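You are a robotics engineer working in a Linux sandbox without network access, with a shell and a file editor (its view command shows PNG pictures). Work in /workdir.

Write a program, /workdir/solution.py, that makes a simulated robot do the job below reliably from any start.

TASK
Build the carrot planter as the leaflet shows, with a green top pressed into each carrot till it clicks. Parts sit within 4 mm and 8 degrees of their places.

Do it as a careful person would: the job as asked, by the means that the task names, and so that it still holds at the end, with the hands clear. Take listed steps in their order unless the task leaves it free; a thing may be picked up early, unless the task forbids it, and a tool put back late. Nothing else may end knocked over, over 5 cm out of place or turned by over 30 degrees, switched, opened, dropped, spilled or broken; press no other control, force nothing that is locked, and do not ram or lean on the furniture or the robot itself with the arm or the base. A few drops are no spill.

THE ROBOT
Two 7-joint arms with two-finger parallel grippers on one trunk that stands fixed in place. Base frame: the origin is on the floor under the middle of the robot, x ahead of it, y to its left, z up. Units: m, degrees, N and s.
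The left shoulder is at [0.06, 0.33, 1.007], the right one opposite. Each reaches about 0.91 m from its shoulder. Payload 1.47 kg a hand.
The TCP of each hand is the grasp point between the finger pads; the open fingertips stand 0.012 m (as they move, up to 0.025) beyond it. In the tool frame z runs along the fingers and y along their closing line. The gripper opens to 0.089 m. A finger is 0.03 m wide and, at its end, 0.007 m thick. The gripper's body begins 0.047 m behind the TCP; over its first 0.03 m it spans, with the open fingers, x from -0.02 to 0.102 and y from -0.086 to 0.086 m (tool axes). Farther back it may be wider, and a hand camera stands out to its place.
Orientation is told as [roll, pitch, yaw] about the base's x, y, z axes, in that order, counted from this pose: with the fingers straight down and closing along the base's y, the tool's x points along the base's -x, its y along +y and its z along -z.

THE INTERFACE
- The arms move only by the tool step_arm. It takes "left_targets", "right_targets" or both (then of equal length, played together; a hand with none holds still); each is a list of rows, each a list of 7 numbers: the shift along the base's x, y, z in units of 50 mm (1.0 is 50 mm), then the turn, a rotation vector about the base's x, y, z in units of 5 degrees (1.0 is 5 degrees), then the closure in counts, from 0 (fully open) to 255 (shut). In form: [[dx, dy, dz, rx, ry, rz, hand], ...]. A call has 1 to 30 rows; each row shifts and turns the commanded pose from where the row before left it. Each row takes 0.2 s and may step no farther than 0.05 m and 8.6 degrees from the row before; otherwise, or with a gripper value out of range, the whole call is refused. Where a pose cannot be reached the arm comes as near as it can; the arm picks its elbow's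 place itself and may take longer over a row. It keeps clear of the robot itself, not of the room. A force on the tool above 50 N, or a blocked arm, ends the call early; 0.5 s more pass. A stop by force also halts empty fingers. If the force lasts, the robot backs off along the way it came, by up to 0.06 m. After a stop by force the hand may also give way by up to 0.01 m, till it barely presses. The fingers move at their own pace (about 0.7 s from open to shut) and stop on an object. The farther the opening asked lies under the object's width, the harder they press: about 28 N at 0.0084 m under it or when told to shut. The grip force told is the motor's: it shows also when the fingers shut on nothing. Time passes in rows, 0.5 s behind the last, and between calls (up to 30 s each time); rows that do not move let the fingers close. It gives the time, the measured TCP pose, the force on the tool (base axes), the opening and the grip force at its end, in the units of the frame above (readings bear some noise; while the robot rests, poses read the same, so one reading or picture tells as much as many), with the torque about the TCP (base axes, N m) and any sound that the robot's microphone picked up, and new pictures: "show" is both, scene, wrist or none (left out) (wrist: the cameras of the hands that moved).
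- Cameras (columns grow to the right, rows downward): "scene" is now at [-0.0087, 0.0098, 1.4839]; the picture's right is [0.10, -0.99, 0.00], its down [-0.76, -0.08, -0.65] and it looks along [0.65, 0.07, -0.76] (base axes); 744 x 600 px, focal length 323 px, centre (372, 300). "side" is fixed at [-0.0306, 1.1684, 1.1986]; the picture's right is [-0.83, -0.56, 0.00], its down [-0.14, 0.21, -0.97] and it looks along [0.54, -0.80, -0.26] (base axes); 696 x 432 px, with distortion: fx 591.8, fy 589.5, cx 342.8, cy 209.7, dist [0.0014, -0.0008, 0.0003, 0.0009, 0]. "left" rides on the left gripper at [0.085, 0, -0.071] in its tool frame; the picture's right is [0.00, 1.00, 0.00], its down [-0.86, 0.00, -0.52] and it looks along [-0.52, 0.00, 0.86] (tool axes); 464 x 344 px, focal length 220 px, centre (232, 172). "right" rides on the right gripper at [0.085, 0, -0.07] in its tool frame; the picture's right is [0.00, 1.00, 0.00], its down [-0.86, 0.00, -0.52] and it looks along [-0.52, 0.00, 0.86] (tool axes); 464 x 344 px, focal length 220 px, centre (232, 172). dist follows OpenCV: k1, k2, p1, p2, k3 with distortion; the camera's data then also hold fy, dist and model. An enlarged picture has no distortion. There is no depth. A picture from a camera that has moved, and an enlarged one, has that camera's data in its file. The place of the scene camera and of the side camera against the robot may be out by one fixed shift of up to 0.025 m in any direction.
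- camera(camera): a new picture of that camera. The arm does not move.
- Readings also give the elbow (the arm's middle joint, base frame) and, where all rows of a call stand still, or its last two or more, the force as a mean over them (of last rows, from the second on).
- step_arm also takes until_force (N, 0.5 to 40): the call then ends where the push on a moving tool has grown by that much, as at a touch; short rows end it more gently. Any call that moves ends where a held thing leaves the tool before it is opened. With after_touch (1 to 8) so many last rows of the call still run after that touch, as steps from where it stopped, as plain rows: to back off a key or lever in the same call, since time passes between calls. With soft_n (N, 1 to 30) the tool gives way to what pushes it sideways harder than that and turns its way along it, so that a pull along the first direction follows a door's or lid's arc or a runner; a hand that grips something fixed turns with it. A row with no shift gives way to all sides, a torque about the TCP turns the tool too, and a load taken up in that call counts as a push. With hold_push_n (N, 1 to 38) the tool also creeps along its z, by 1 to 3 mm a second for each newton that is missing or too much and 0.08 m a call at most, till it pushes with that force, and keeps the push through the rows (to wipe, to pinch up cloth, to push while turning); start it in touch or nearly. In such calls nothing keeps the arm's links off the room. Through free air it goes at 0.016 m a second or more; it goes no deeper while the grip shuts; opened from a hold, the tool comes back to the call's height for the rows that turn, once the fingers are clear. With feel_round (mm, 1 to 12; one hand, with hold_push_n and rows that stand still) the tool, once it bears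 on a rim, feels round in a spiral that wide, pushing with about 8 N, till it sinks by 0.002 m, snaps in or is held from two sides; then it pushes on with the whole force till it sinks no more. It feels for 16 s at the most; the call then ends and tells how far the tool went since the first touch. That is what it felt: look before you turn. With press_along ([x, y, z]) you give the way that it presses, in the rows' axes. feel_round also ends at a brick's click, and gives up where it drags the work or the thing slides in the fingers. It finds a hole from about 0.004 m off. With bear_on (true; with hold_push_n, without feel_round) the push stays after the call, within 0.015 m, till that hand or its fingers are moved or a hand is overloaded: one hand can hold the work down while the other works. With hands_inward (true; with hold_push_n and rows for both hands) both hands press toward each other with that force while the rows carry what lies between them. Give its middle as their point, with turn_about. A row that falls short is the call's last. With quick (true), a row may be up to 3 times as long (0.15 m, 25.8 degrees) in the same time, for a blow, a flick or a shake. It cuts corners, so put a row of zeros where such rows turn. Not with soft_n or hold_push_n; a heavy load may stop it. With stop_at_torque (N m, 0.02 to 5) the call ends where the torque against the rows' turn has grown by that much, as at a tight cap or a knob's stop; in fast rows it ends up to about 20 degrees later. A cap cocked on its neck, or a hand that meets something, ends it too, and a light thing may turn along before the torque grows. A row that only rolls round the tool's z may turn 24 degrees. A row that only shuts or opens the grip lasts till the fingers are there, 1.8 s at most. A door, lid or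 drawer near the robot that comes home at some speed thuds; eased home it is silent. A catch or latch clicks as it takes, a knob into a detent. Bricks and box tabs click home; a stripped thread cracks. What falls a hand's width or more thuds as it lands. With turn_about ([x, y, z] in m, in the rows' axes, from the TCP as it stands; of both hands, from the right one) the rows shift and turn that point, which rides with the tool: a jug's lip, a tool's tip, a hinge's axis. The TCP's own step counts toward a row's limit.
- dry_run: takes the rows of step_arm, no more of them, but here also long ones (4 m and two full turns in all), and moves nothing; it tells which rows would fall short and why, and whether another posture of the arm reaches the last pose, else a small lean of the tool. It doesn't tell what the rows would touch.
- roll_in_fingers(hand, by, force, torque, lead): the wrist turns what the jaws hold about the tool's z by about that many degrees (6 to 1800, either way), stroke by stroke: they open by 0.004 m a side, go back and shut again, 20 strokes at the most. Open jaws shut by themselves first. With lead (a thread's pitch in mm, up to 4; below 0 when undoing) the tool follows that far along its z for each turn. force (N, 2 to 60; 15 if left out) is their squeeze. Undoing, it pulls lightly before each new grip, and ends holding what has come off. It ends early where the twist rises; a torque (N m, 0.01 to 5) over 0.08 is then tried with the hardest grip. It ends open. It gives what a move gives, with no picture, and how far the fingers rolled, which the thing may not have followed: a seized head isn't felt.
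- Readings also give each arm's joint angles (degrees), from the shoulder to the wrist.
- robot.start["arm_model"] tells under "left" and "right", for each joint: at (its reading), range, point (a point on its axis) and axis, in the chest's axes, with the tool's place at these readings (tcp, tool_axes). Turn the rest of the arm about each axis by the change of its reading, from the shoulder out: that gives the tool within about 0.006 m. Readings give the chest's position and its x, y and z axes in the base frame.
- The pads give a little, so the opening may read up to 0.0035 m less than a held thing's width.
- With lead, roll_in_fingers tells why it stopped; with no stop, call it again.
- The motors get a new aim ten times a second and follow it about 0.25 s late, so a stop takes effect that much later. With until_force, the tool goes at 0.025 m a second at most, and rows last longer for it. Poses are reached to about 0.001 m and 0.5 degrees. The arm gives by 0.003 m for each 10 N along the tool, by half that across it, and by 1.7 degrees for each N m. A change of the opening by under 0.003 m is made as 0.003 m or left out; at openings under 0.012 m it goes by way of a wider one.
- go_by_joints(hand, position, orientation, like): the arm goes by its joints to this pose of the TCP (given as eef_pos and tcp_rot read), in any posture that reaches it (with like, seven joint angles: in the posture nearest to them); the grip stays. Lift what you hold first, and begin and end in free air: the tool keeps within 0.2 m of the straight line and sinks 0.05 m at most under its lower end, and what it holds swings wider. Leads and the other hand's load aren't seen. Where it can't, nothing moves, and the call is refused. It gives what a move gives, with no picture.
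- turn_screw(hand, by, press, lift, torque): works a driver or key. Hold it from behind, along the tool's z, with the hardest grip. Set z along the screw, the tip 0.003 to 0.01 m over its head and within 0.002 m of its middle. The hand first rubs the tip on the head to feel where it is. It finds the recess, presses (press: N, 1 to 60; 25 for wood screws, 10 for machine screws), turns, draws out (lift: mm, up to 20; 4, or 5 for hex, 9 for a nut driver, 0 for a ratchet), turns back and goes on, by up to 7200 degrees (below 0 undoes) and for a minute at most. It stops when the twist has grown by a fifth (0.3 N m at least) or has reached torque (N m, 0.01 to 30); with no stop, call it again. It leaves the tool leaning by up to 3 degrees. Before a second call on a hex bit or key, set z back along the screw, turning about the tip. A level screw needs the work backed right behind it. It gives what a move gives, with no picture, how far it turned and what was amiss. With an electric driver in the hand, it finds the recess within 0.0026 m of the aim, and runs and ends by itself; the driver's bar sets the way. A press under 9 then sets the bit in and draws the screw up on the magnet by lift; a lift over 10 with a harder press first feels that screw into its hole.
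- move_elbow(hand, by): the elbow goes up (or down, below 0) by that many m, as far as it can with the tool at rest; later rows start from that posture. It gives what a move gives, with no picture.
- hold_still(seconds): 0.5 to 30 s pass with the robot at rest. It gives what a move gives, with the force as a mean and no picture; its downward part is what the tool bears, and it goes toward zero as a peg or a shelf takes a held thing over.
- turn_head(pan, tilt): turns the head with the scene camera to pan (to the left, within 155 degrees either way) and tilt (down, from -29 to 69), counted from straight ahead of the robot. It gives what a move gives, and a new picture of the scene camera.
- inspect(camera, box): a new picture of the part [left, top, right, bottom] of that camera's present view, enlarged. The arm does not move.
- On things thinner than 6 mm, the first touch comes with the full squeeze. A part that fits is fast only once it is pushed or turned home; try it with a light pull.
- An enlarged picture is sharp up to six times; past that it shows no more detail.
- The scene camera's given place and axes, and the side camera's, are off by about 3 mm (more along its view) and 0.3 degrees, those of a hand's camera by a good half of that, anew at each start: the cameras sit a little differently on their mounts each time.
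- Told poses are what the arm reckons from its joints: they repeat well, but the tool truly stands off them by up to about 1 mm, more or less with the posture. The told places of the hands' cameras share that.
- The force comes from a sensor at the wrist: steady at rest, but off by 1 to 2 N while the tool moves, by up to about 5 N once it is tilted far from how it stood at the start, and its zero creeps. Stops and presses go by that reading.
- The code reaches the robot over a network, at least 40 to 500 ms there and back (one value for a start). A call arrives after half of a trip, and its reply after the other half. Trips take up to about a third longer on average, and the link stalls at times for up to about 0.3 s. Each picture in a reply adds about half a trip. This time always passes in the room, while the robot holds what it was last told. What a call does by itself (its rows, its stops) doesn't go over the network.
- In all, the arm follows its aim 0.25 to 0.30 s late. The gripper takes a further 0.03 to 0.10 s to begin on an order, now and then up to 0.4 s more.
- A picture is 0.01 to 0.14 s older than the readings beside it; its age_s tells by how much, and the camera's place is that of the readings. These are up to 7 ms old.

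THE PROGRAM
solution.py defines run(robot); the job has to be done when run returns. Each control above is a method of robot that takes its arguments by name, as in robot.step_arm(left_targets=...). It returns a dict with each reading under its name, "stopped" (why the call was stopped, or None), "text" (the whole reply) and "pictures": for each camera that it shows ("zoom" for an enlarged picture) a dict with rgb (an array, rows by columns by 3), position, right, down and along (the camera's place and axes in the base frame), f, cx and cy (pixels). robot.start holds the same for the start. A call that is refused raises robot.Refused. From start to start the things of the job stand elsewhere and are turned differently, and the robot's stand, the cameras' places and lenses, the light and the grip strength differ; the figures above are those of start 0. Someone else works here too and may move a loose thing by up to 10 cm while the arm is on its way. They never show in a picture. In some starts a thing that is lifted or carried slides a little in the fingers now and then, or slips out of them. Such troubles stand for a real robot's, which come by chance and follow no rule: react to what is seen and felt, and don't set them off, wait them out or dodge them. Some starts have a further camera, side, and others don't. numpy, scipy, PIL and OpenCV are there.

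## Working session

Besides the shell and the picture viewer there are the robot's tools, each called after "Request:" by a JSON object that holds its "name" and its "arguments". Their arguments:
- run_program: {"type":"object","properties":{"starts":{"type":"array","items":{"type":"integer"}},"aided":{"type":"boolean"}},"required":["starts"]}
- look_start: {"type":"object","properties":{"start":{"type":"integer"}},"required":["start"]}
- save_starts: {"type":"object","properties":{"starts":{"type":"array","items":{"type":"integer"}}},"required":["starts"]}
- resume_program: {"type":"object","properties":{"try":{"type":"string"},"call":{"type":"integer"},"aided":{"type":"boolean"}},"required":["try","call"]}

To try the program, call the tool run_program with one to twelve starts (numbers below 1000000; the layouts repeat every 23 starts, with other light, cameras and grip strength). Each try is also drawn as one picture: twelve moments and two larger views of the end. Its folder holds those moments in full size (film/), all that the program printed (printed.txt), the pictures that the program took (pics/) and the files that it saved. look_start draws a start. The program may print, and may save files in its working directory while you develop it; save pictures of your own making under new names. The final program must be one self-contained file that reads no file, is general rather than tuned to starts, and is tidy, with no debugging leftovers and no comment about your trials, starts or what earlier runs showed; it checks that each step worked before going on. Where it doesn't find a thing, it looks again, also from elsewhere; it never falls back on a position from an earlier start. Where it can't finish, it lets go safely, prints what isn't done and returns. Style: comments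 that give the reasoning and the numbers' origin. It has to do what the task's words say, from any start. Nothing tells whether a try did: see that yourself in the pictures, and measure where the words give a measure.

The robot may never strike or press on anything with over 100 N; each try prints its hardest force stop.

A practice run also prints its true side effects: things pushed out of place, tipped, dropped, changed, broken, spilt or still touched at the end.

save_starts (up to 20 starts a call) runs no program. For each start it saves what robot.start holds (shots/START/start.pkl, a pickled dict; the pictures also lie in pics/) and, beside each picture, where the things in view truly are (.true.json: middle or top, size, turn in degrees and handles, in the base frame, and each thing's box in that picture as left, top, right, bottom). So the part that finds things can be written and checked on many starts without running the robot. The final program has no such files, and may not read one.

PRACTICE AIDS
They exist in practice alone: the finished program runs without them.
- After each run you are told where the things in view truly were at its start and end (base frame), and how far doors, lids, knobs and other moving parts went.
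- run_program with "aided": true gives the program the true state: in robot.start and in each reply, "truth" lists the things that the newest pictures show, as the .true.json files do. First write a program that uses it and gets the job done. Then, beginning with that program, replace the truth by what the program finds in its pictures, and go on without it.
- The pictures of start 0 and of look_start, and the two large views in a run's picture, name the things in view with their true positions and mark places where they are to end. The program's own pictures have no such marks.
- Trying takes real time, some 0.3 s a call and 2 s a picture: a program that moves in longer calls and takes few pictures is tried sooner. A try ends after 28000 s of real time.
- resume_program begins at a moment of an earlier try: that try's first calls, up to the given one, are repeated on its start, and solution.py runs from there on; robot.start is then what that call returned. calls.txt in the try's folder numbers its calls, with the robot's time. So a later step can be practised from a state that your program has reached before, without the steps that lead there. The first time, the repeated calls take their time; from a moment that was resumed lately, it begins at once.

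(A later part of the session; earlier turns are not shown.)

```bash
cd /workdir && cat src/50_rig.py
```

```text
# ----------------------------------------------------------------------------------------------------------
# Moving and looking
# ----------------------------------------------------------------------------------------------------------

class Setback(Exception):
    """Something went wrong that a fresh look and another try may mend."""


class Part:
    """One part: its pose T (None while unknown), and its place in the planter once it is built in."""

    def __init__(self, kind):
        self.kind, self.T, self.place = kind, None, None

    @property
    def solids(self):
        return placed(self.T, self.kind.solids)

    @property
    def middle(self):
        return apply(self.T, self.kind.middle)


class Rig:
    """The robot among the parts. All poses that go in and out are in the kit's frame."""

    def __init__(self, robot, parts):
        self.robot, self.readings, self.parts = robot, robot.start, parts
        self.calibration = Calibration()
        # What the hands were last told, in the base frame: rows count from there and not from where they are.
        self.aims, self.closure = {hand: self.told(hand) for hand in HANDS}, dict.fromkeys(HANDS, 0)
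        # For a hand that holds a part: the part, and its pose in the tool's frame.
        self.held = {}
        self.replies, self.lenses = "", dict(robot.start["pictures"])

    def call(self, control, **arguments):
        try:
            reply = getattr(self.robot, control)(**arguments)
        except self.robot.Refused as refusal:
            raise Setback(f"{control} was refused: {refusal}") from None
        if "left_eef_pos" in reply:
            self.readings = reply
            self.replies += reply["text"]
            for hand, (part, seat) in self.held.items():
                part.T = self.tool(hand) @ seat
        return reply

    def told(self, hand):
        R = Rotation.from_euler("xyz", self.readings[hand + "_tcp_rot"], degrees=True).as_matrix() @ FINGERS_DOWN
        return pose(1000 * np.array(self.readings[hand + "_eef_pos"]), R)

    def tool(self, hand):
        return self.calibration.base @ self.told(hand)

    def joints(self, hand):
        return np.array(self.readings[hand + "_joint angles"], float)

    def opening(self, hand):
        return 1000 * self.readings[hand + "_opening"]

    def force(self, hand):
        return self.calibration.base[:3, :3] @ self.readings[hand + "_ft_force"]

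    def frames(self, hand, joints):
        return self.calibration.base @ link_frames(hand, joints)

    def body(self, hand, joints=None):
        """The solids of an arm with its hand, as it stands or at the given joint angles."""
        frames = self.frames(hand, self.joints(hand) if joints is None else joints)
        return np.concatenate([arm_solids(hand, frames), placed(self.calibration.base, COLUMN[hand]),
                               placed(self.tool(hand) if joints is None else frames[4],
                                      hand_solids(self.opening(hand)))])

    def others(self, *left_out):
        return [part.solids for part in self.parts if part.T is not None and part not in left_out]

    def scenery(self, *left_out):
        """All solids but the arms and the given parts."""
        return np.concatenate([KIT.solids, ROOM, placed(self.calibration.base, TRUNK), *self.others(*left_out)])

    def clearance(self, hand, joints, obstacles, carried=None):
        """How far the arm, and the solids that it carries, stay from the obstacles and from the arm itself."""
        frames = self.frames(hand, joints)
        links = arm_solids(hand, frames)
        column = np.broadcast_to(placed(self.calibration.base, COLUMN[hand]), links[:, :1].shape)
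        inner = placed(inv(frames[4]), np.concatenate([column, links[:, :7]], 1))
        least = np.minimum(gaps(links, obstacles, 50) - 10, gaps(inner, hand_solids(60), 40))
        if carried is not None:
            least = np.minimum(least, gaps(placed(frames[4], carried), obstacles, 30))
        return least

    def posture(self, hand, way, obstacles, near):
        """The cheapest joint angles for a row of tool poses that are to be passed in straight lines, and the cost."""
        chain, cost = [], 0.0
        for T in way:
            family = postures(hand, inv(self.calibration.base) @ T)
            if not len(family):
                return None, np.inf
            if chain:
                jumps = np.linalg.norm(chain[-1][:, None] - family, axis=2)
                cost = cost + np.where(jumps.min(1) > 60, np.inf, (jumps.min(1) / 30) ** 2)
                chain.append(family[jumps.argmin(1)])
            else:
                chain.append(evenly(family, 50))
        chain = np.array(chain)
        spare = np.minimum(chain - JOINT_LOW, JOINT_HIGH - chain).min(0)
        clear = self.clearance(hand, chain.reshape(-1, 7), obstacles).reshape(len(way), -1).min(0)
        # A high elbow stays off the table, and one on its own side out of the scene camera's view.
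        _, outward, up = ((link_frames(hand, chain[0])[1][:, :3, 3] - SHOULDER[hand]) * np.sign(SHOULDER[hand])).T
        cost = (cost + 3 * np.sum(ramp(spare, 22, 0) ** 2, 1) + np.where(clear < 5, np.inf, 4 * ramp(clear, 35, 5))
                + 2 * ramp(up, 150, -100) + 2 * ramp(outward, -50, -220) + np.linalg.norm(chain[0] - near, axis=1) / 120)
        # To bend the wrist backward, the arm has to pass close by a singular posture.
        cost += 2 * ramp(chain[0, :, 5], 25, 5)
        return chain[:, cost.argmin()], cost.min()

    def route(self, hand, goal):
        """Joint angles to pass on the way to the goal: the shortest free path through ever more random stops."""
        part, seat = self.held.get(hand, (None, None))
        obstacles = np.concatenate([self.scenery(part), self.body(OTHER[hand])])
        carried = np.concatenate([hand_solids(self.opening(hand))] + ([placed(seat, part.kind.solids)] if part else []))
        ends = np.array([self.joints(hand), goal])
        at_ends, tools = self.clearance(hand, ends, obstacles, carried), self.frames(hand, ends)[4]
        if at_ends[1] < 1:
            return None

        def free(joints):
            # The ends may be tight; away from them the margin grows.
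            margin = np.min(at_ends - 2 + 0.5 * np.abs(joints[:, None] - ends).max(2), 1).clip(max=22)
            x, y, z = self.frames(hand, joints)[4][:, :3, 3].T
            # A part is carried low and over the table, so that it comes to no harm if it should slip.
            low = (x > min(-230, tools[:, 0, 3].min() - 8)) & (np.abs(y) < 600) & (z < tools[:, 2, 3].max() + 110)
            return (self.clearance(hand, joints, obstacles, carried) >= margin) & (low | (part is None))

        def stop(scatter):
            share = np.clip(RANDOM.uniform(-0.2, 1.2), 0, 1)
            joints = ends[0] + share * (ends[1] - ends[0]) + RANDOM.normal(0, scatter, 7)
            T = self.frames(hand, joints)[4]
            T[:3, 3] = (tools[0] + share * (tools[1] - tools[0]))[:3, 3] + RANDOM.normal(0, 2 * scatter, 3)
            family = postures(hand, inv(self.calibration.base) @ raised(T, RANDOM.uniform(0, 100 + 2 * scatter)))
            return family[np.argsort(np.linalg.norm(family - joints, axis=1))[:1]]

        stops, passable = ends, {}
        for scatter in (3, 10, 20, 35, 50, 70):
            lengths = np.linalg.norm(stops[:, None] - stops, axis=2)
            lengths += 25 + lengths ** 2 / 500
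            while len(passable) < 8 * len(stops):
                for (i, j), verdict in passable.items():
                    lengths[i, j] = lengths[j, i] = lengths[i, j] * verdict
                previous, path = dijkstra(lengths, indices=1, return_predecessors=True)[1], [0]
                while previous[path[-1]] >= 0:
                    path.append(previous[path[-1]])
                if len(path) == 1:
                    break
                for i, j in itertools.pairwise(path):
                    if (i, j) not in passable:
                        line = np.linspace(stops[i], stops[j], int(np.abs(stops[i] - stops[j]).max() / 2) + 3)
                        passable[i, j] = free(line[2::6]).all() and free(line).all()
                    if not passable[i, j]:
                        break
                else:
                    return stops[path[1:]]
            more = np.vstack([ends] + [stop(scatter) for _ in range(40)])
            stops = np.vstack([stops, more[2:][free(more)[2:]]])
        return None

    def swing(self, hand, goal):
        """Goes straight in the joints, in parts where go_by_joints would bulge too far or refuses the whole."""
        start = self.joints(hand)
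        tools = link_frames(hand, np.linspace(start, goal, 9))[4]
        points, reply = tools[:, :3, 3], None
        if (np.linalg.norm(points - np.linspace(points[0], points[-1], 9), axis=1).max() < 150
                and points[:, 2].min() > points[::8, 2].min() - 35):
            euler = Rotation.from_matrix(tools[-1, :3, :3] @ FINGERS_DOWN).as_euler("xyz", degrees=True)
            try:
                reply = self.call("go_by_joints", hand=hand, position=(points[-1] / 1000).tolist(),
                                  orientation=euler.tolist(), like=goal.tolist())
            except Setback:
                if np.abs(goal - start).max() < 8:
                    raise
        if reply is None:
            self.swing(hand, start + RANDOM.uniform(0.4, 0.6) * (goal - start))
            self.swing(hand, goal)
        elif reply["stopped"]:
            self.aims[hand] = self.told(hand)
            raise Setback(f"the {hand} arm was stopped: {reply['stopped']}")
        else:
            self.aims[hand] = tools[-1]

    def follow(self, hand, goal):
        """Goes to the joint angles through free air, if there is a way."""
        path = self.route(hand, goal) if np.abs(goal - self.joints(hand)).max() > 0.3 else []
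        for joints in [] if path is None else path:
            self.swing(hand, joints)
        return path is not None

    def travel(self, hand, goal):
        """The same, with the other arm making way if it has to."""
        if not (self.follow(hand, goal) or self.rest(OTHER[hand]) and self.follow(hand, goal)):
            raise Setback(f"the {hand} arm finds no free way")

    def rest(self, hand):
        """Folds an arm up over its shoulder, out of the other's way and of the scene camera's view."""
        if np.abs(self.joints(hand)[:6] - REST).max() < 8:
            return True
        rolls = sorted((-90, 0, 90), key=lambda roll: abs(roll - self.joints(hand)[6]))
        return any(self.follow(hand, np.append(REST, roll)) for roll in rolls)

    def make_room(self, hand, chain):
        """Takes the other arm away if it stands near any of the postures that this one is about to take."""
        if self.clearance(hand, chain, self.body(OTHER[hand]), hand_solids(FULL_OPENING)).min() < 29:
            self.rest(OTHER[hand])

    def glide(self, hand, T, pace=20.0, **options):
        """Moves the tool straight to T, by `pace` in each row of 0.2 s. Tells whether it got there unstopped."""
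        start, end = self.aims[hand], inv(self.calibration.base) @ T
        shift = end[:3, 3] - start[:3, 3]
        turn = Rotation.from_matrix(end[:3, :3] @ start[:3, :3].T).as_rotvec(degrees=True)
        count = min(30, int(max(np.linalg.norm(shift) / pace, np.linalg.norm(turn) / min(pace, 6))) + 1)
        # The robot rounds each row to 0.1 mm, which must not add up.
        steps = np.diff(np.round(np.linspace(0, shift, count + 1), 1), axis=0)
        rows = [[*(step / 50).tolist(), *(turn / count / 5).tolist(), self.closure[hand]] for step in steps]
        stopped = self.call("step_arm", **{hand + "_targets": rows}, **options)["stopped"]
        if stopped:
            share = np.clip((self.told(hand) - start)[:3, 3] @ shift / (shift @ shift + 1e-6), 0, 1)
            end = pose(start[:3, 3] + share * shift, self.told(hand)[:3, :3] if turn @ turn > 1 else end[:3, :3])
        self.aims[hand] = end
        return not stopped

    def lower(self, hand, by, pace, **options):
        return self.glide(hand, raised(self.calibration.base @ self.aims[hand], -by), pace, **options)

    def trim(self, hand, T, points):
        """Brings some points of the tool's frame right over or under the spots that the pose T gives them.

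        The arm only moves in steps of 1 mm and half a degree, but a mix of both moves the points finer.
        """
        now, goal, aim = self.told(hand), inv(self.calibration.base) @ T, self.aims[hand]
        turns = Rotation.from_rotvec(list(itertools.product((0, -0.5, 0.5, -1, 1), repeat=3)), degrees=True)
        misses = apply(goal, points) - now[:3, 3] - points @ now[:3, :3].T @ turns.inv().as_matrix()
        shifts = np.round(misses.mean(1))
        slants = np.degrees((turns * Rotation.from_matrix(now[:3, :3] @ goal[:3, :3].T)).magnitude())
        costs = np.linalg.norm((misses - shifts[:, None]) * (1, 1, 0.3), axis=2).max(1) + 0.15 * slants
        best = costs.argmin()
        if shifts[0, :2].any() or costs[0] > costs[best] + 0.15:
            self.glide(hand, self.calibration.base @ pose(aim[:3, 3] + shifts[best], turns[best].as_matrix() @ aim[:3, :3]))

    def jaws(self, hand, opening):
        self.closure[hand] = int(round(255 * np.clip(1 - opening / FULL_OPENING, 0, 1)))
        self.call("step_arm", **{hand + "_targets": [[0] * 6 + [self.closure[hand]]]})

    def view(self, camera, picture):
        return View(picture, self.calibration.camera_pose(camera, picture),
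                    np.concatenate([self.body(hand) for hand in HANDS]), self.calibration.balance(camera))

    def outlook(self, camera):
        """A view from where the camera is now, good for its geometry only: the picture in it is an old one."""
        view = self.view(camera, self.lenses[camera])
        if camera in HANDS:
            view.T = self.tool(camera) @ CAMERA_ON_HAND @ self.calibration.mounts[camera]
        return view

    def photograph(self, camera, points=None, learn=False):
        """A new view, registered on the kit; enlarged about the points, if any are given."""
        if points is None:
            picture = self.call("camera", camera=camera)["pictures"][camera]
        else:
            outlook = self.outlook(camera)
            pixels, scale = outlook.project(points)
            # Some of the surroundings come along, for their edges tell where the camera is.
            margin = 35 * np.median(scale)
            low, high = (np.clip(corner, 0, outlook.size) for corner in (pixels.min(0) - margin, pixels.max(0) + margin))
            half = outlook.size / 2 * max(1 / 6, *((high - low) / outlook.size))
            centre = np.clip((low + high) / 2, half, outlook.size - half)
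            corners = np.round([*(centre - half), *(centre + half)]).astype(int).tolist()
            picture = self.call("inspect", camera=camera, box=corners)["pictures"]["zoom"]
        view = self.view(camera, picture)
        self.calibration.register(camera, view, self.scenery(), learn)
        return view

    def aim_camera(self, hand, points, distance, dislike, left_out=()):
        """Brings a hand's camera to where it sees the points, from a direction with little `dislike`."""
        turns = grid(np.arange(0, 360, 12), np.arange(5, 76, 10)).reshape(-1, 2)
        R = rot(EZ, turns[:, 0]) @ rot(EY, turns[:, 1])
        target, outward, scenery = points.mean(0), R[:, :, 2], self.scenery(*left_out)
        obstacles = np.concatenate([scenery, self.body(OTHER[hand])])
        blocked = np.mean([first_hit(point, outward, obstacles) < distance for point in points], 0)
        # The points are to show above the picture's middle, since the fingers cover its lower part.
        R = R[:, None] @ rot(EZ, np.arange(0, 360, 30)) @ rot(EX, 180 - 12)
        tools = (pose(target + distance * outward[:, None], R) @ inv(CAMERA_ON_HAND)).reshape(-1, 4, 4)
        costs = np.repeat(dislike(outward) + 12 * blocked, R.shape[1]) + RANDOM.random(len(tools))
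        costs += 20 * ramp(stretch(hand, inv(self.calibration.base) @ tools), 560, 660) + 20 * (tools[:, 2, 2] > 0.2)
        obstacles, order = np.concatenate([self.scenery(), self.body(OTHER[hand])]), np.argsort(costs)[:500]
        order = order[gaps(placed(tools[order], hand_solids(FULL_OPENING)), obstacles, 40) > 35]
        best, least = None, np.inf
        for i in order[:40]:
            chain, cost = self.posture(hand, [tools[i]], obstacles, self.joints(hand))
            if cost + costs[i] < least:
                best, least = chain[0], cost + costs[i]
        return best is not None and self.follow(hand, best)
```

```bash
cd /workdir && cat src/60_plan.py src/70_job.py
```

```text
# ----------------------------------------------------------------------------------------------------------
# Choosing a grasp that suits both where a part lies and where it is to go
# ----------------------------------------------------------------------------------------------------------

# The hand comes in along its fingers from this far, lifts a part by this much, and halts this far over a mouth.
APPROACH, LIFT, HOVER = 55.0, 50.0, 28.0


class Pinch:
    """All the ways of closing the jaws across one spot of a part, as tool poses in the part's frame.

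    The hand may swing round the closing line, and the spot may lie on the pads at several depths behind the
    fingertips and offsets from their middle. `cost` tells how unwelcome the pinch is, `play` how much wider
    the jaws stand on each side as they come. A `rough` pinch only serves to bring the part into the open.
    """

    def __init__(self, spot, closing, width, depths, offsets=(0,), cost=0.0, play=5.0, rough=False, flat=False):
        self.spot, self.width, self.play, self.rough = np.array(spot, float), width, play, rough
        self.flat = flat
        swing, depth, offset = np.array(list(itertools.product(range(36), depths, offsets)), float).T
        R = rot(closing, 10 * swing) @ axes(closing, EY if closing[0] else EX)[:, [1, 2, 0]]
        on_pad = np.column_stack([offset, 0 * offset, fingertip(width) - depth])
        self.grasps = pose(self.spot - np.einsum("nij,nj->ni", R, on_pad), R).reshape(36, -1, 4, 4)
        self.costs = (cost + 8 / depth + (offset / 8) ** 2).reshape(36, -1)


class Handling:
    """How a kind of part is handled.

    `turns` leave it as good as before, `entry` is how deep it goes into its place, `slide` how much of that
    it may slide on its own where the fingers can't follow, and `release` how far each finger then opens.
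    """

    def __init__(self, pinches, turns, entry, slide, release):
        self.pinches, self.turns = pinches, np.array(turns)
        self.entry, self.slide, self.release = entry, slide, release


def across_top(degrees):
    """A pinch on the rim of a lying top, at a slant to its width."""
    closing, along = (rot(EX, degrees) @ axis for axis in (EY, EZ))
    rim = TOP.corners[np.abs((TOP.corners - 35 * EZ) @ along) < 15] @ closing
    return Pinch(35 * along[2] * along + closing * (rim.max() + rim.min()) / 2, closing, np.ptp(rim), (2, 3.5, 5),
                 (-6, 0, 6), cost=4, play=3, rough=True)


HANDLING = {
    SIDE_PANEL: Handling([Pinch((0, y, 40), EX, 6, (13,), cost=abs(y) / 20, play=7, flat=True) for y in (0, 40)]
                         + [Pinch((0, y, 27), EZ, 54, (2, 6), (-8, 0, 8), cost=8 + y / 20) for y in (0, 40)],
                         SIDE_PANEL.same, POST_Z - BASE_Z, 52, 4),
    END_PANEL: Handling([Pinch((0, 0, 49), EX, 6, (5,), play=6, flat=True),
                         Pinch((0, 0, 44), EY, 38.8, (2, 6), (-8, 0, 8), cost=6, play=4)],
                        END_PANEL.same, POST_Z - BASE_Z, 40, 4),
    SOIL: Handling([Pinch((0, y, 4), EX, 58, (3, 8), cost=y / 15, flat=True) for y in (0, 42)], SOIL.same, 12, 6, 4),
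    CARROT: Handling([Pinch((0, 0, 86), EY, 29, (5, 10), (-8, 0, 8), play=4),
                      Pinch((0, 0, 55), EY, 27.5, (5, 8), cost=3, play=3, rough=True)],
                     pose(R=rot(EZ, np.arange(0, 360, 15))), 70, 12, 2.5),
    TOP: Handling([Pinch((0, 0, 45), EY, 32, (2, 3.5, 5, 9), (-11, -6, 0, 6, 11), play=3),
                   Pinch((0, 0, 38), EX, 8, (12,), flat=True), *map(across_top, range(30, 180, 30))], TOP.same, 10, 2, 2),
    SIGN: Handling([Pinch(spot, side * closing, width, depths, cost=cost, flat=width < 20) for side in (-1, 1)
                    for spot, closing, width, depths, cost in (((0, 0, 112), EX, 7, (13,), 0),
                                                               ((0, 0, 62), EY, 10, (3, 10), 1),
                                                               ((0, 0, 62), EX, 10, (3, 10), 1),
                                                               ((0, 0, 106), EY, 72, (2, 10), 2))],
                   SIGN.same, SOCKET_Z - BASE_Z, 4, 4)}


def tightness(tools, width, play, obstacles):
    """The cost of putting the hand at each of the poses with its jaws a little open; infinite if it won't fit.

    The first two obstacles are the table and the mat, which the fingertips may all but touch.
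    """
    costs = np.full(tools.shape[:-2], np.inf)
    fits = tools[..., 2, 2] < 0.2
    total = angle(tools[fits][:, :3, 2], -EZ) / 20
    for solids, others, least, ample in ((finger_solids(width + 2 * play), obstacles[2:], 0.5, 4),
                                         (palm_solids(width + 2 * play), obstacles, 2, 14),
                                         (finger_solids(width + 2 * play), obstacles[:2], -0.7, -0.6),
                                         (finger_solids(width), obstacles[:2], -0.7, -0.6)):
        if not fits.any():
            return costs
        gap = gaps(placed(tools[fits], solids), others, ample)
        fits[fits], total = gap > least, (total + 4 * ramp(gap, ample, least) ** 2)[gap > least]
    costs[fits] = total
    return costs


class Move:
    """A way to bring a part to a goal: which hand, which pinch, and the tool's pose on the part at both ends."""

    def __init__(self, part, hand, pinch, grasp, turn, goal, slide, aside):
        self.part, self.hand, self.pinch, self.grasp = part, hand, pinch, grasp
        self.turn, self.goal, self.slide, self.aside = turn, goal, slide, aside


def backed(T, distance):
    return T @ pose(-distance * EZ)


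def levelled(part):
    """The pose to grasp a part by. A lying carrot or top may be rolled about its length; the jaws needn't be."""
    x, y, z = part.T[2, :3]
    if abs(z) < 0.7 and (part.kind is CARROT or part.kind is TOP and abs(y) < 0.17):
        return part.kind.at(part.middle, axes(part.T[:3, 2], np.copysign(1, x) * EZ))
    return part.T


def way_cost(rig, hand, tool, rise, opening, obstacles, near):
    """Postures for the tool's pose, drawn back and raised; and their cost, if the hand is free between them."""
    passed = np.array([T for share in (0.15, 0.35, 0.65, 1)
                       for T in (backed(tool, share * APPROACH), raised(tool, share * rise))])
    if gaps(placed(passed, hand_solids(opening)), obstacles, 1).min() < 0.3:
        return None, np.inf
    return rig.posture(hand, [backed(tool, APPROACH), tool, raised(tool, rise)], obstacles, near)


def plan(rig, part, goals, aside=False, ignore=None):
    """The cheapest Move that brings the part to one of the goal poses, or None.

    All grasps are first priced by the room around the hand. The arm's postures take longer to work out, so
    they are priced only for the cheapest grasp of the moment, until one stays the cheapest.
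    """
    handling, obstacles = HANDLING[part.kind], rig.scenery(part, ignore)
    ends = [levelled(part) @ handling.turns, (np.array(goals)[:, None] @ handling.turns).reshape(-1, 4, 4)]
    slides = (0, 2, 5) if aside else np.linspace(0, handling.slide, int(handling.slide / 3) + 2)
    rises = LIFT, (LIFT if aside else handling.entry + HOVER)
    rows, room, slid, tools = [], [[], []], [], []
    for pinch in handling.pinches:
        if pinch.rough and not aside:
            continue
        costs = pinch.costs + np.where(gaps(placed(pinch.grasps, palm_solids(pinch.width)), part.kind.solids) < 3, np.inf, 0)
        picks = ends[0][:, None, None] @ pinch.grasps
        costs = costs + tightness(picks, pinch.width, pinch.play, obstacles)
        swings, variants = np.nonzero(costs.min(0) < np.inf)
        puts = ends[1][:, None] @ pinch.grasps[swings, variants]
        put_costs, heights = np.full(puts.shape[:2], np.inf), np.zeros(puts.shape[:2])
        for slide in slides:
            worth = put_costs > 0.3 * slide
            again = np.full(worth.shape, np.inf)
            again[worth] = tightness(raised(puts[worth], slide), pinch.width, handling.release, obstacles) + 0.3 * slide
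            heights[again < put_costs], put_costs = slide, np.minimum(again, put_costs)
        rows += [(pinch, pinch.grasps[s, v], len(tools) + s) for s, v in zip(swings, variants)]
        tools += list(pinch.grasps[:, 0])
        room[0].append(costs[:, swings, variants])
        room[1].append(put_costs)
        slid.append(heights)
    if not rows:
        return None
    room, slid, group = [np.hstack(costs) for costs in room], np.hstack(slid), [row[2] for row in rows]
    # Grasps that differ only by the spot on the pads share their postures.
    lengths = [np.array([stretch(hand, inv(rig.calibration.base) @ end[:, None] @ np.array(tools)) for hand in HANDS])
               for end in ends]
    guessed = [np.where(length > 642, np.inf, 2.5 + 4 * ramp(length, 570, 640)) for length in lengths]
    priced, chains = [np.full(length.shape, np.nan) for length in lengths], {}
    for step in range(250):
        costs = [room[e] + np.where(np.isnan(priced[e]), guessed[e] + 0.04 * step, priced[e])[:, :, group] for e in (0, 1)]
        totals = costs[0].min(1) + costs[1].min(1)
        h, row = np.unravel_index(totals.argmin(), totals.shape)
        if totals[h, row] == np.inf:
            break
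        (pinch, grasp, g), hand, chosen = rows[row], HANDS[h], [cost[h, :, row].argmin() for cost in costs]
        for e, i in enumerate(chosen):
            if np.isnan(priced[e][h, i, g]):
                slide, near = (slid[i, row], chains[0, h, chosen[0], g][2]) if e else (0, rig.joints(hand))
                chains[e, h, i, g], priced[e][h, i, g] = way_cost(
                    rig, hand, raised(ends[e][i] @ grasp, slide), rises[e] - slide,
                    pinch.width + 2 * (handling.release if e else pinch.play), obstacles, near)
                break
        else:
            move = Move(part, hand, pinch, grasp, handling.turns[chosen[0]], ends[1][chosen[1]], slid[chosen[1], row], aside)
            move.cost, move.chains = totals[h, row], [chains[e, h, i, g] for e, i in enumerate(chosen)]
            move.steps, move.detail = step, np.array([room[0][chosen[0], row], room[1][chosen[1], row], priced[0][h, chosen[0], g], priced[1][h, chosen[1], g]])
            return move
    return None


def open_spots(rig, part):
    """A few free spots to lay a part on, in easy reach and with its upper end toward the nearer shoulder."""
    spots = np.pad(grid(np.arange(-225, 40, 15.0), np.arange(-540, 541, 20.0)).reshape(-1, 2), ((0, 0), (0, 1)))
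    shoulders = apply(rig.calibration.base, [SHOULDER[hand] for hand in HANDS])
    toward = (shoulders[np.linalg.norm(spots[:, None] - shoulders, axis=2).argmin(1)] - spots)[:, :2]
    lying = part.kind.rests[np.argmin([np.ptp((part.kind.corners @ R.T)[:, 2]) for R in part.kind.rests])]
    chosen = []
    for swerve in (0, -50, 50, -90, 90):
        R = rot(EZ, np.degrees(np.arctan2(toward[:, 1], toward[:, 0])) + swerve) @ lying
        poses = pose(spots - R @ part.kind.middle, R)
        points = part.kind.corners @ R.swapaxes(1, 2) + poses[:, None, :3, 3]
        levels = ground(spots[:, None] + 1.3 * (points - spots[:, None]))
        poses[:, 2, 3] += levels[:, 0] - points[..., 2].min(1)
        room = gaps(placed(poses, part.kind.solids), rig.scenery(part)[2:], 45)
        costs = (np.abs(np.linalg.norm(toward, axis=1) - 500) / 50 + np.linalg.norm(spots - part.middle, axis=1) / 150
                 + 6 * ramp(room, 45, 10))
        costs[(np.ptp(levels, axis=1) > 0) | (room < 10) | (points[..., 0].min(1) < -250)] = np.inf
        chosen += [poses[costs.argmin()]] * bool(costs.min() < np.inf)
    return chosen


def cheapest(moves):
    return min(filter(None, moves), key=lambda move: move.cost, default=None)


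def choose(rig, kind, place):
    """The next Move toward filling a place: straight there, else into the open, else a neighbour out of the way."""
    loose = [part for part in rig.parts if part.place is None and part.T is not None]
    wanted = [part for part in loose if part.kind is kind]
    # A top may go in at any turn: it is squared up afterwards.
    goals = place @ pose(R=rot(EZ, np.arange(0, 180 if kind is TOP else 1, 20)))
    return (cheapest(plan(rig, part, goals) for part in wanted)
            or cheapest(plan(rig, part, open_spots(rig, part), True) for part in wanted)
            or cheapest(plan(rig, other, open_spots(rig, other), True) for other in loose if other not in wanted
                        if any(np.linalg.norm(other.middle - part.middle) < 200
                               and plan(rig, part, open_spots(rig, part), True, other) for part in wanted)))


PLACES = {SIDE_PANEL: [pose((x, MIDDLE_Y, BASE_Z)) for x in (26, -26)],
          END_PANEL: [pose((0, MIDDLE_Y + y, BASE_Z), rot(EZ, 90)) for y in (-123, 123)],
          SOIL: [pose((0, MIDDLE_Y, BASE_Z + 54))],
          CARROT: [pose((0, MIDDLE_Y + y, 8)) for y in HOLE_YS],
          TOP: [pose((0, MIDDLE_Y + y, 98)) for y in HOLE_YS[::-1]],
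          SIGN: [pose((0, SOCKET_Y, BASE_Z))]}


# ----------------------------------------------------------------------------------------------------------
# Taking a part and putting it in
# ----------------------------------------------------------------------------------------------------------

def look_at(rig, cameras, points):
    """Enlarged views of the points from those of the cameras that have some of them in sight."""
    return [rig.photograph(camera, points) for camera in cameras
            if rig.outlook(camera).shows(points, KIT.solids).mean() > 0.15]


def settle(rig, hand, T):
    if not rig.glide(hand, T, 5, until_force=8):
        raise Setback(f"the {hand} hand met something")


def take(rig, move):
    part, hand, pinch = move.part, move.hand, move.pinch
    rig.make_room(hand, np.vstack(move.chains))
    rig.jaws(hand, pinch.width + 2 * pinch.play)
    rig.travel(hand, move.chains[0][0])
    views = look_at(rig, (hand, "scene"), apply(part.T, part.kind.points))
    T, _, share = fit(part.kind, part.T, views, rig.scenery(part), spread((2, 2, 0.5), (1, 1, 4)))
    note("before grasp", part, T, share)
    if share < 0.5:
        raise Setback(f"the {part.kind.name} is not where it was")
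    part.T = T
    part.T = levelled(part)
    tool = part.T @ move.turn @ move.grasp
    settle(rig, hand, backed(tool, 25))
    rig.glide(hand, tool, 1.6, until_force=2.5)
    say("short by", (inv(tool) @ rig.tool(hand))[:3, 3], rig.force(hand))
    if difference(rig.tool(hand), tool)[0] > 2.5:
        raise Setback(f"the fingers met something")
    rig.jaws(hand, 0)
    say("gripped", rig.opening(hand), pinch.width, rig.force(hand), rig.readings[hand + "_gripper_force"])
    part.T = part.T @ move.turn
    rig.held[hand] = part, inv(move.grasp)
    rig.glide(hand, raised(tool, LIFT), 5, until_force=15)
    say("lifted", rig.opening(hand), rig.force(hand))


def measure(rig, move, slack, target=None):
    part, hand = move.part, move.hand
    rock = 0.15 if move.pinch.flat else slack
    prior = spread((slack, 0.5, slack), (rock, 2.5 * slack, rock))
    views = look_at(rig, (hand, OTHER[hand], "scene"), apply(part.T, part.kind.points))
    R = np.kron(np.eye(2), rig.tool(hand)[:3, :3])
    T, covariance, share = fit(part.kind, part.T, views, rig.scenery(part), R @ prior @ R.T, apply(part.T, move.pinch.spot))
    note("in hand", part, T, share)
    part.T = T
    rig.held[hand] = part, inv(rig.tool(hand)) @ T
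    if target:
        T, _, share = fit(CARROT, target.T, views, rig.scenery(target), spread(1.5, 1))
        note("carrot", target, T, share)
        target.T = T
        move.goal[:3, 3] = apply(T, 100 * EZ) - 10 * EZ


def put(rig, move, target=None):
    part, hand, handling = move.part, move.hand, HANDLING[move.part.kind]
    rig.travel(hand, move.chains[1][2])
    closing = rig.tool(hand)[:3, 1]
    foot = apply(part.T, np.array([[0, 0, 0.0]]))
    say("observer", rig.aim_camera(OTHER[hand], np.vstack([foot, foot - (HOVER - 3) * EZ]), 260,
                   lambda outward: 6 * (1 - np.abs(outward @ closing)), (part,)))
    measure(rig, move, 3, target)
    snapshot(rig)
    for attempt in range(8):
        settle(rig, hand, raised(move.goal, handling.entry + 3) @ inv(rig.held[hand][1]))
        measure(rig, move, 0.8, target)
        seat = rig.held[hand][1]
        points = apply(move.goal, part.kind.corners)
        points = points[points[:, 2] < points[:, 2].min() + 0.5]
        own = apply(inv(move.goal), points)
        rig.trim(hand, raised(move.goal, handling.entry + 2) @ inv(seat), apply(seat, own))
        miss = lambda: (lambda d: np.r_[d.min(0), d.max(0)].round(1))(apply(part.T, own) - points - handling.entry * EZ)
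        before, zero = miss(), rig.force(hand)
        free = rig.lower(hand, 6, 0.6, until_force=2.5)
        say("ENTER", free, before, miss(), rig.force(hand) - zero)
        if free and (rig.force(hand) - zero)[2] < 1.2:
            break
    for height, pace in ((move.slide + 4, 3), (move.slide - (0 if move.slide else 6), 0.8)):
        free = rig.glide(hand, raised(move.goal, height) @ inv(rig.held[hand][1]), pace, until_force=4)
        say("down", free, part.T[:3, 3] - move.goal[:3, 3], rig.force(hand))
        if not free:
            break
    if part.kind is TOP:
        for force in (5, 5, 5, 5, 5):
            free = rig.glide(hand, raised(rig.tool(hand), -4), 0.5, until_force=force)
            say("press", free, part.T[:3, 3] - move.goal[:3, 3], rig.force(hand))
            measure(rig, move, 1.2, target)
            if "click" in rig.readings["text"]:
                break
    rig.jaws(hand, move.pinch.width + 2 * handling.release)
    del rig.held[hand]
    rig.glide(hand, backed(rig.tool(hand), APPROACH), 5, until_force=8)
    part.T = part.place = move.goal
    views = look_at(rig, (hand, OTHER[hand], "scene"), apply(part.T, part.kind.points))
    T, _, share = fit(part.kind, part.T, views, rig.scenery(part), spread(2, 2))
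    note("built in", part, T, share)
    part.T = T
```

```bash
cd /workdir && for f in dev/drv_common.py dev/d2.py dev/du.py dev/c8.py dev/c9.py dev/calls.py dev/c13.py dev/c14.py; do echo "### $f"; cat $f; done
```

```text
### dev/drv_common.py


# ---- development driver
import pickle, time, traceback
np.set_printoptions(precision=2, suppress=True, linewidth=200)
LOG = []; LAST = [None]
_call = Rig.call
def call(self, control, **kw):
    t = time.time()
    try: r = _call(self, control, **kw)
    except Setback as e:
        print("REFUSED", len(LOG) + 1, e, self.joints(kw["hand"]) if "hand" in kw else "", np.round(kw.get("like", 0), 1))
        LOG.append((control, kw, {}, 0))
        raise
    for p in (r.get("pictures") or {}).values(): LAST[0] = p
    LOG.append((control, kw, {k: v for k, v in r.items() if k != "pictures"}, time.time() - t))
    if r.get("stopped") and "as much as was asked" not in r["stopped"]: print("STOP", len(LOG), control, r["stopped"])
    known = ("t:", "left", "right", "chest", "head pan", "stops so", "stopped", "hardest")
    extra = [l for l in r["text"].split("\n") if not l.startswith(known)] if "left_eef_pos" in r else []
    if extra: print("   TEXT", len(LOG), extra)
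    return r
Rig.call = call
VIEWS = []
_photo = Rig.photograph
def photograph(self, camera, *a, **k):
    v = _photo(self, camera, *a, **k)
    v.number = len(LOG)
    VIEWS.append(dict(n=len(LOG), camera=camera, T=v.T, picture=dict(LAST[0], rgb=cv2.imencode(".jpg", np.asarray(LAST[0]["rgb"], np.uint8)[..., ::-1], [cv2.IMWRITE_JPEG_QUALITY, 96, cv2.IMWRITE_JPEG_SAMPLING_FACTOR, cv2.IMWRITE_JPEG_SAMPLING_FACTOR_444])[1].tobytes()), robot_solids=v.robot_solids, balance=self.calibration.balance(camera), base=self.calibration.base.copy(), mounts=dict(self.calibration.mounts),
                      parts=[(p.kind.name, p.T) for p in self.parts], tools={h: self.tool(h) for h in HANDS}))
    return v
Rig.photograph = photograph
def save():
    pickle.dump((LOG, VIEWS), open("log.pkl", "wb"))
    pickle.dump(STATES, open("states.pkl", "wb"))
    print("calls", len(LOG), "real in calls", round(sum(l[3] for l in LOG)), "cpu", round(time.process_time()))
def make_parts():
    parts = []
    for kind, homes in ((SIDE_PANEL, [(-92, 0, 0), (-138, 0, 0)]), (END_PANEL, [(-130, 250, 0), (-130, 330, 0)]), (SOIL, [(-202.3, 0, 12)]), (CARROT, [None] * 5), (TOP, [None] * 5), (SIGN, [(45, -290, 0)])):
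        for h in homes:
            parts.append(Part(kind)); parts[-1].T = None if h is None else pose(h)
    return parts
RIG = [None]
NAMES = {'carrot top': TOP, 'long side panel': SIDE_PANEL, 'short end panel': END_PANEL, 'soil board': SOIL, 'garden sign': SIGN, 'wooden carrot': CARROT}
def say(*a): print(f"  [{len(LOG)}]", *[round(float(x), 2) if isinstance(x, float) else x for x in a])
def true_of(kind, T):
    best = None
    for l in LOG[::-1][:3]:
        th = l[2].get("truth") or []
        for t in (th["things"] if isinstance(th, dict) else th):
            if NAMES.get(t["name"]) is kind:
                d = apply(T, kind.middle) - apply(RIG[0].calibration.base, 1000 * np.array(t["centre"]))
                if best is None or np.linalg.norm(d) < np.linalg.norm(best[0]): best = d, t.get("tilt")
    return best if best and np.linalg.norm(best[0]) < 40 else ""
def note(what, part, T, share):
    say(what, part.kind.name, T[:3, 3].round(1), f"tilt {angle(T[:3, 2], EZ):.1f} share {share:.2f} moved", (T[:3, 3] - part.T[:3, 3]).round(1), Rotation.from_matrix(T[:3, :3] @ part.T[:3, :3].T).as_rotvec(degrees=True).round(1), "err", *true_of(part.kind, T))
def desc(m):
    pk = m.part.T @ m.turn @ m.grasp; pt = m.goal @ m.grasp; pad = apply(inv(m.grasp), m.pinch.spot)
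    return f"{m.part.kind.name} {m.part.middle.round()} {m.hand[0]} w{m.pinch.width:.0f} d{fingertip(m.pinch.width)-pad[2]:.1f} o{pad[0]:.0f} tilt {angle(pk[:3,2],-EZ):.0f}>{angle(pt[:3,2],-EZ):.0f} az{np.degrees(np.arctan2(pt[1,2],pt[0,2])):.0f} slide {m.slide:.0f} cost {m.cost:.1f}"
STATES = {}
KINDS = {k.name: k for k in NAMES.values()}
def snapshot(rig):
    import copy
    STATES[len(LOG)] = copy.deepcopy(dict(cal=vars(rig.calibration), parts=[dict(vars(p), kind=p.kind.name) for p in rig.parts], aims=rig.aims, closure=rig.closure,
        held={h: (rig.parts.index(p), s) for h, (p, s) in rig.held.items()}))
    STATES["lenses"] = rig.lenses
def restore(robot, run, n):
    S = pickle.load(open(f"/workdir/runs/{run}/states.pkl", "rb")); s = S[n]
    parts = []
    for d in s["parts"]:
        parts.append(Part(KINDS[d["kind"]])); vars(parts[-1]).update(dict(d, kind=KINDS[d["kind"]]))
    robot.start["pictures"] = S["lenses"]
    if "left_eef_pos" not in robot.start: robot.start.update({k: v for k, v in robot.hold_still(seconds=0.5).items() if k != "pictures"}); n += 1
    rig = RIG[0] = Rig(robot, parts)
    vars(rig.calibration).update(s["cal"]); rig.aims, rig.closure = s["aims"], s["closure"]
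    rig.held = {h: (parts[i], seat) for h, (i, seat) in s["held"].items()}
    LOG.extend([("old", {}, {}, 0)] * n)
    return rig
def begin(robot):
    rig = RIG[0] = Rig(robot, make_parts())
    find_kit(rig)
    views = survey(rig)
    for part in rig.parts:
        if part.T is not None: part.T = fit(part.kind, part.T, views, rig.scenery(part), spread(3, 3), doubt=spread(1, 1))[0]
    for part in rig.parts:
        if part.T is None: part.T = search(part.kind, views, rig.others())
    return rig
### dev/d2.py
def run(robot):
    try:
        rig = restore(robot, *RESUME) if RESUME else begin(robot)
        for kind, places in PLACES.items():
            for place in places[sum(p.kind is kind and p.place is not None for p in rig.parts):]:
              for tries in range(3):
                snapshot(rig)
                goals = [place @ pose(R=rot(EZ, a)) for a in range(0, 180, 15)] if kind is TOP else [place]
                ms = [m for m in (plan(rig, p, goals) for p in rig.parts if p.kind is kind and p.place is None) if m]
                if not ms: print("NO PLAN", kind.name); return
                m = min(ms, key=lambda m: m.cost)
                print(len(LOG), desc(m), rig.readings["t"])
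                try:
                    take(rig, m)
                    put(rig, m, min((p for p in rig.parts if p.kind is CARROT), key=lambda p: np.linalg.norm(p.middle - place[:3, 3])) if kind is TOP else None)
                    break
                except Setback as s:
                    print("SETBACK", s)
                    if kind is TOP: raise
                    rig.held.clear(); m.part.T = None
                    rig.jaws(m.hand, 88)
                    m.part.T = search(kind, survey(rig, ("left",)), rig.others()); print(m.part.middle)
    except Exception: print(traceback.format_exc()[-500:])
    finally:
        save()
        print(" " * 1990)
RESUME = ("016_start2", 320)
### dev/du.py
import pickle,glob,time,json,sys
from util import loadpic,montage,truth
from sol import *
np.set_printoptions(precision=2,suppress=True,linewidth=170)
def robot_solids(B,r):
    S=[]
    for h in HANDS:
        F=B@link_frames(h,np.array(r[h+'_joint angles']))
        S+=[placed(T,s) for T,s in zip(F,LINKS[h]+[hand_solids(r[h+'_opening']*1000)])]
    return np.concatenate(S)
def start_views(s):
    st=pickle.load(open(f'/workdir/shots/{s}/start.pkl','rb')); c=Calibration()
    mk=lambda n:View(st['pictures'][n],c.camera_pose(n,st['pictures'][n]),robot_solids(c.base,st))
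    K,sc=find_mat(mk('scene')); c.base=inv(K)@c.base; V={};sh=[sc]
    for n in c.CAMERAS:
        V[n]=mk(n); sh.append(c.register(n,V[n],KIT.solids,True,spread(7,0.6) if n=='scene' else None))
    return c,V,np.array(sh)
def overlay(view,items,solids=KIT.solids,s=1):
    im=cv2.resize(np.clip(view.rgb,0,255).astype(np.uint8),None,fx=s,fy=s,interpolation=cv2.INTER_CUBIC)
    for shape,T in items:
        for u,v in view.project(expected_edges(view,shape,T,solids)[0])[0]*s: im[int(v):int(v)+1+(s>1),int(u):int(u)+1+(s>1)]=(255,0,255) if shape is not KIT else (0,255,255)
    return im
def cal_views():
    from util import calpics
    G,K=calpics(); K=K.copy(); K[:3,3]*=1000; V={}
    names=pickle.load(open('/workdir/dev/groups7.pkl','rb'))
    for g,ns in zip(G,names):
        for p,n in zip(g,ns):
            T=pose(1000*p['position'],axes(p['along'],p['right']))
            i=int(n.split('/')[-1][:3])
            V[i]=View(p,T,placed(T@inv(CAMERA_ON_HAND),hand_solids(88.8)) if i<115 else ROOM[:0])
    return V,inv(K)
KINDS={k.name:k for k in (SIDE_PANEL,END_PANEL,SOIL,CARROT,TOP,SIGN)}
NAMES={'carrot top':TOP,'long side panel':SIDE_PANEL,'short end panel':END_PANEL,'soil board':SOIL,'garden sign':SIGN,'wooden carrot':CARROT}
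def rundir(r): return sorted(glob.glob(f'/workdir/runs/{r}' if '_' in r else f'/workdir/runs/{r}_*'))[0]
def load_run(r):
    L,D=pickle.load(open(rundir(r)+'/log.pkl','rb'))
    fs=sorted([f for f in glob.glob(rundir(r)+'/pics/*.png') if '/000_' not in f],key=lambda f:int(f.split('/')[-1].split('_')[0]))
    ns=[i+1 for i,l in enumerate(L) if l[0] in('turn_head','camera','inspect')]
    for d in D:
        if 'picture' not in d: d['file']=fs[ns.index(d['n'])]
    return L,D
def run_view(d):
    p=d.get('picture') or loadpic(d['file'])
    if isinstance(p['rgb'],bytes): p=dict(p,rgb=cv2.imdecode(np.frombuffer(p['rgb'],np.uint8),1)[...,::-1])
    v=View(p,d['T'],d['robot_solids'],d['balance']); v.d=d; return v
def label(im,t):
    im=np.ascontiguousarray(im); cv2.putText(im,str(t),(4,16),0,0.55,(255,0,0),2); return im
def small(v,items=(),w=464):
    return label(cv2.resize(overlay(v,items),(w,w*3//4),interpolation=cv2.INTER_AREA),v.d['n'])
import types
def state(run,n):
    S=pickle.load(open(rundir(run)+'/states.pkl','rb'));s=S[n];parts=[]
    for d in s['parts']:
        parts.append(Part(KINDS[d['kind']]));vars(parts[-1]).update(dict(d,kind=KINDS[d['kind']]))
    L=pickle.load(open(rundir(run)+'/log.pkl','rb'))[0]
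    r=[l[2] for l in L[:n] if 'left_eef_pos' in l[2]] or [l[2] for l in L[::-1] if 'left_eef_pos' in l[2]]
    rig=Rig(types.SimpleNamespace(start=dict(r[-1],pictures=S['lenses'])),parts)
    vars(rig.calibration).update(s['cal']);rig.held={h:(parts[i],seat) for h,(i,seat) in s['held'].items()}
    return rig
### dev/c8.py
from du import *
out={}
for r in sorted(glob.glob('/workdir/runs/00[78]_*')):
    r=r.split('/')[-1]
    L,D=load_run(r); V=[run_view(d) for d in D][2:]; B=D[-1]['base']
    s=int(r.split('start')[1])%23; th=truth(s); parts=[];o=f'{r} L{s} '
    err=lambda kind,T:min(np.linalg.norm(apply(B,np.array(t['centre'])*1000)-apply(T,kind.middle)) for t in th if NAMES[t['name']] is kind)
    home=[(KINDS[n],T) for n,T in D[0]['parts'] if T is not None]
    for kind,T0 in home:
        T,_,sh=fit(kind,T0,V,np.concatenate([KIT.solids]+[placed(T,k.solids) for k,T in home if T is not T0]),spread(3,3),doubt=spread(1,1))
        parts.append((kind.name,T));o+=f' {err(kind,T):.1f}/{sh:.2f}'
    for kind in (CARROT,TOP):
        o+=' |'
        for i in range(5):
            T=search(kind,V,[placed(T,KINDS[n].solids) for n,T in parts])
            if T is None: o+=' NONE';break
            parts.append((kind.name,T));o+=f' {err(kind,T):.1f}'
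    print(o,flush=True); out[s]=(B,parts)
    pickle.dump(out,open('layouts.pkl','wb'))
### dev/c9.py
from du import *
import types
LAY=pickle.load(open('layouts.pkl','rb'))
def fake(B,parts):
    st={'pictures':{}}
    for h in HANDS: st[h+'_joint angles']=np.append(REST,0);st[h+'_opening']=.088
    P=[]
    for n,T in parts: P.append(Part(KINDS[n]));P[-1].T=T.copy()
    rig=Rig(types.SimpleNamespace(start=st),P);rig.calibration.base=B;return rig
def desc(m):
    pk=m.part.T@m.turn@m.grasp; pt=m.goal@m.grasp; pad=apply(inv(m.grasp),m.pinch.spot)
    return f"{m.hand[0]} w{m.pinch.width:.0f} d{fingertip(m.pinch.width)-pad[2]:.1f} o{pad[0]:.0f} tilt {angle(pk[:3,2],-EZ):.0f}>{angle(pt[:3,2],-EZ):.0f} az{np.degrees(np.arctan2(pt[1,2],pt[0,2])):.0f} slide {m.slide:.0f} cost {m.cost:.1f} {m.detail.round(1)} n{m.steps}"
def go(rig,verbose=True):
    for kind,places in PLACES.items():
        for place in places:
            for tries in range(4):
                t0=time.time()
                m=choose(rig,kind,place)
                if not m: print('   FAIL',kind.name,place[:3,3],[p.middle.round() for p in rig.parts if p.kind is kind and p.place is None]); return
                if verbose or m.cost>17 or m.aside: print('  ','ASIDE'*m.aside,m.part.kind.name,m.part.middle.round(),m.goal[:2,3].round() if m.aside else '',desc(m),f'{time.time()-t0:.1f}s',flush=True)
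                m.part.T=m.goal; rig.readings[m.hand+'_joint angles']=m.chains[1][0]
                if not m.aside: m.part.T=m.part.place=place; break
            else: print('   LOOP'); return
if __name__=='__main__':
    for s in map(int,sys.argv[2:]):
        print('layout',s,inv(LAY[s][0])[:2,3].round()); go(fake(*LAY[s]),sys.argv[1]=='v')
### dev/calls.py
from du import *
L,D=pickle.load(open(rundir(sys.argv[1])+'/log.pkl','rb'))[:2]
B=D[-1]['base']
a,b=int(sys.argv[2]),int(sys.argv[3])
prev=None
for i,(c,kw,r,dt) in enumerate(L,1):
    if 'left_eef_pos' not in r:
        if a<=i<=b and len(sys.argv)>4: print(i,c,kw,f'{dt:.1f}')
        continue
    if a<=i<=b:
        h=kw.get('hand') or ('left' if 'left_targets' in kw else 'right')
        def tool(r): return B@pose(1000*np.array(r[h+'_eef_pos']),Rotation.from_euler('xyz',r[h+'_tcp_rot'],degrees=True).as_matrix()@FINGERS_DOWN)
        T=tool(r);P=tool(prev or r)
        o=f"{i} {c[:4]} {h[0]} t{r['t']:.1f} at {T[:3,3].round(1)}"
        if c=='step_arm':
            rows=np.array(kw[h+'_targets']);s=rows.sum(0)
            o+=f" n{len(rows)} ask {(B[:3,:3]@s[:3]*50).round(1)} {(B[:3,:3]@s[3:6]*5).round(1)} got {(T[:3,3]-P[:3,3]).round(1)} {Rotation.from_matrix(T[:3,:3]@P[:3,:3].T).as_rotvec(degrees=True).round(1)} "+' '.join(f'{k[:5]}={v}' for k,v in kw.items() if 'targets' not in k and k!='press_along')
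        elif c=='go_by_joints': o+=f" q {np.array(r[h+'_joint angles']).round()} dq {np.abs(np.array(r[h+'_joint angles'])-kw['like']).max():.1f}"
        o+=f" F{(B[:3,:3]@r[h+'_ft_force']).round(1)} o{1000*r[h+'_opening']:.1f}"+(' STOP' if r['stopped'] else '')
        print(' '.join(o.split()))
    prev=r
### dev/c13.py
from du import *
rig=state('016',320)
pin=HANDLING[TOP].pinches[0]
print('palm',(gaps(placed(pin.grasps, palm_solids(pin.width)), TOP.solids)).max(1))
for p in rig.parts:
    if p.kind is TOP:
        ob=rig.scenery(p)
        c=tightness(levelled(p)@pin.grasps,32,3,ob)
        print(p.middle,p.T[:3,2],p.T[2,1].round(2),'spot',apply(p.T,pin.spot)); print('  ',' '.join(f'{x:.0f}' if x<99 else '-' for x in c.min(1)))
for a in range(0,180,30):
    c=tightness(PLACES[TOP][0]@pose(R=rot(EZ,a))@pin.grasps,32,2,ob);print(a,' '.join(f'{x:.0f}' if x<99 else '-' for x in c.min(1)))
print(pin.grasps[::9,0,:3,2])
import sol
w=sol.way_cost
def wc(*a):
    r=w(*a); print(a[1][0],a[2][:3,3].round(),a[2][:3,2],r[0] is None,round(r[1],1)); return r
sol.way_cost=wc
p=[p for p in rig.parts if p.kind is TOP and p.middle[0]<-100][0]
print(plan(rig,p,[PLACES[TOP][0] @ pose(R=rot(EZ, a)) for a in range(0, 180, 15)]))
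### dev/c14.py
from du import *
LAY=pickle.load(open('layouts.pkl','rb'))
ims=[]
for s,(B,parts) in sorted(LAY.items()):
    im=np.full((420,400,3),230,np.uint8)
    px=lambda P:np.column_stack([-P[:,1]-150,190-P[:,0]]).astype(np.float32)
    def fill(P,c): cv2.fillConvexPoly(im,(cv2.convexHull(px(P))*16).astype(np.int32),c,cv2.LINE_AA,4)
    fill(corners(MAT),(90,100,130))
    for so in list(KIT.solids[2:])+[LEAFLET[1]]: fill(corners(so),(200,160,100))
    for n,T in parts:
        for pc in KINDS[n].pieces: fill(apply(T,pc),(0,160,0) if n=='top' else (60,30,0))
    cv2.putText(im,f'L{s} {inv(B)[:2,3].round()}',(5,410),0,.5,(255,0,0));ims.append(im)
montage(ims,5,'/workdir/pics/m1.png',0.75)
```

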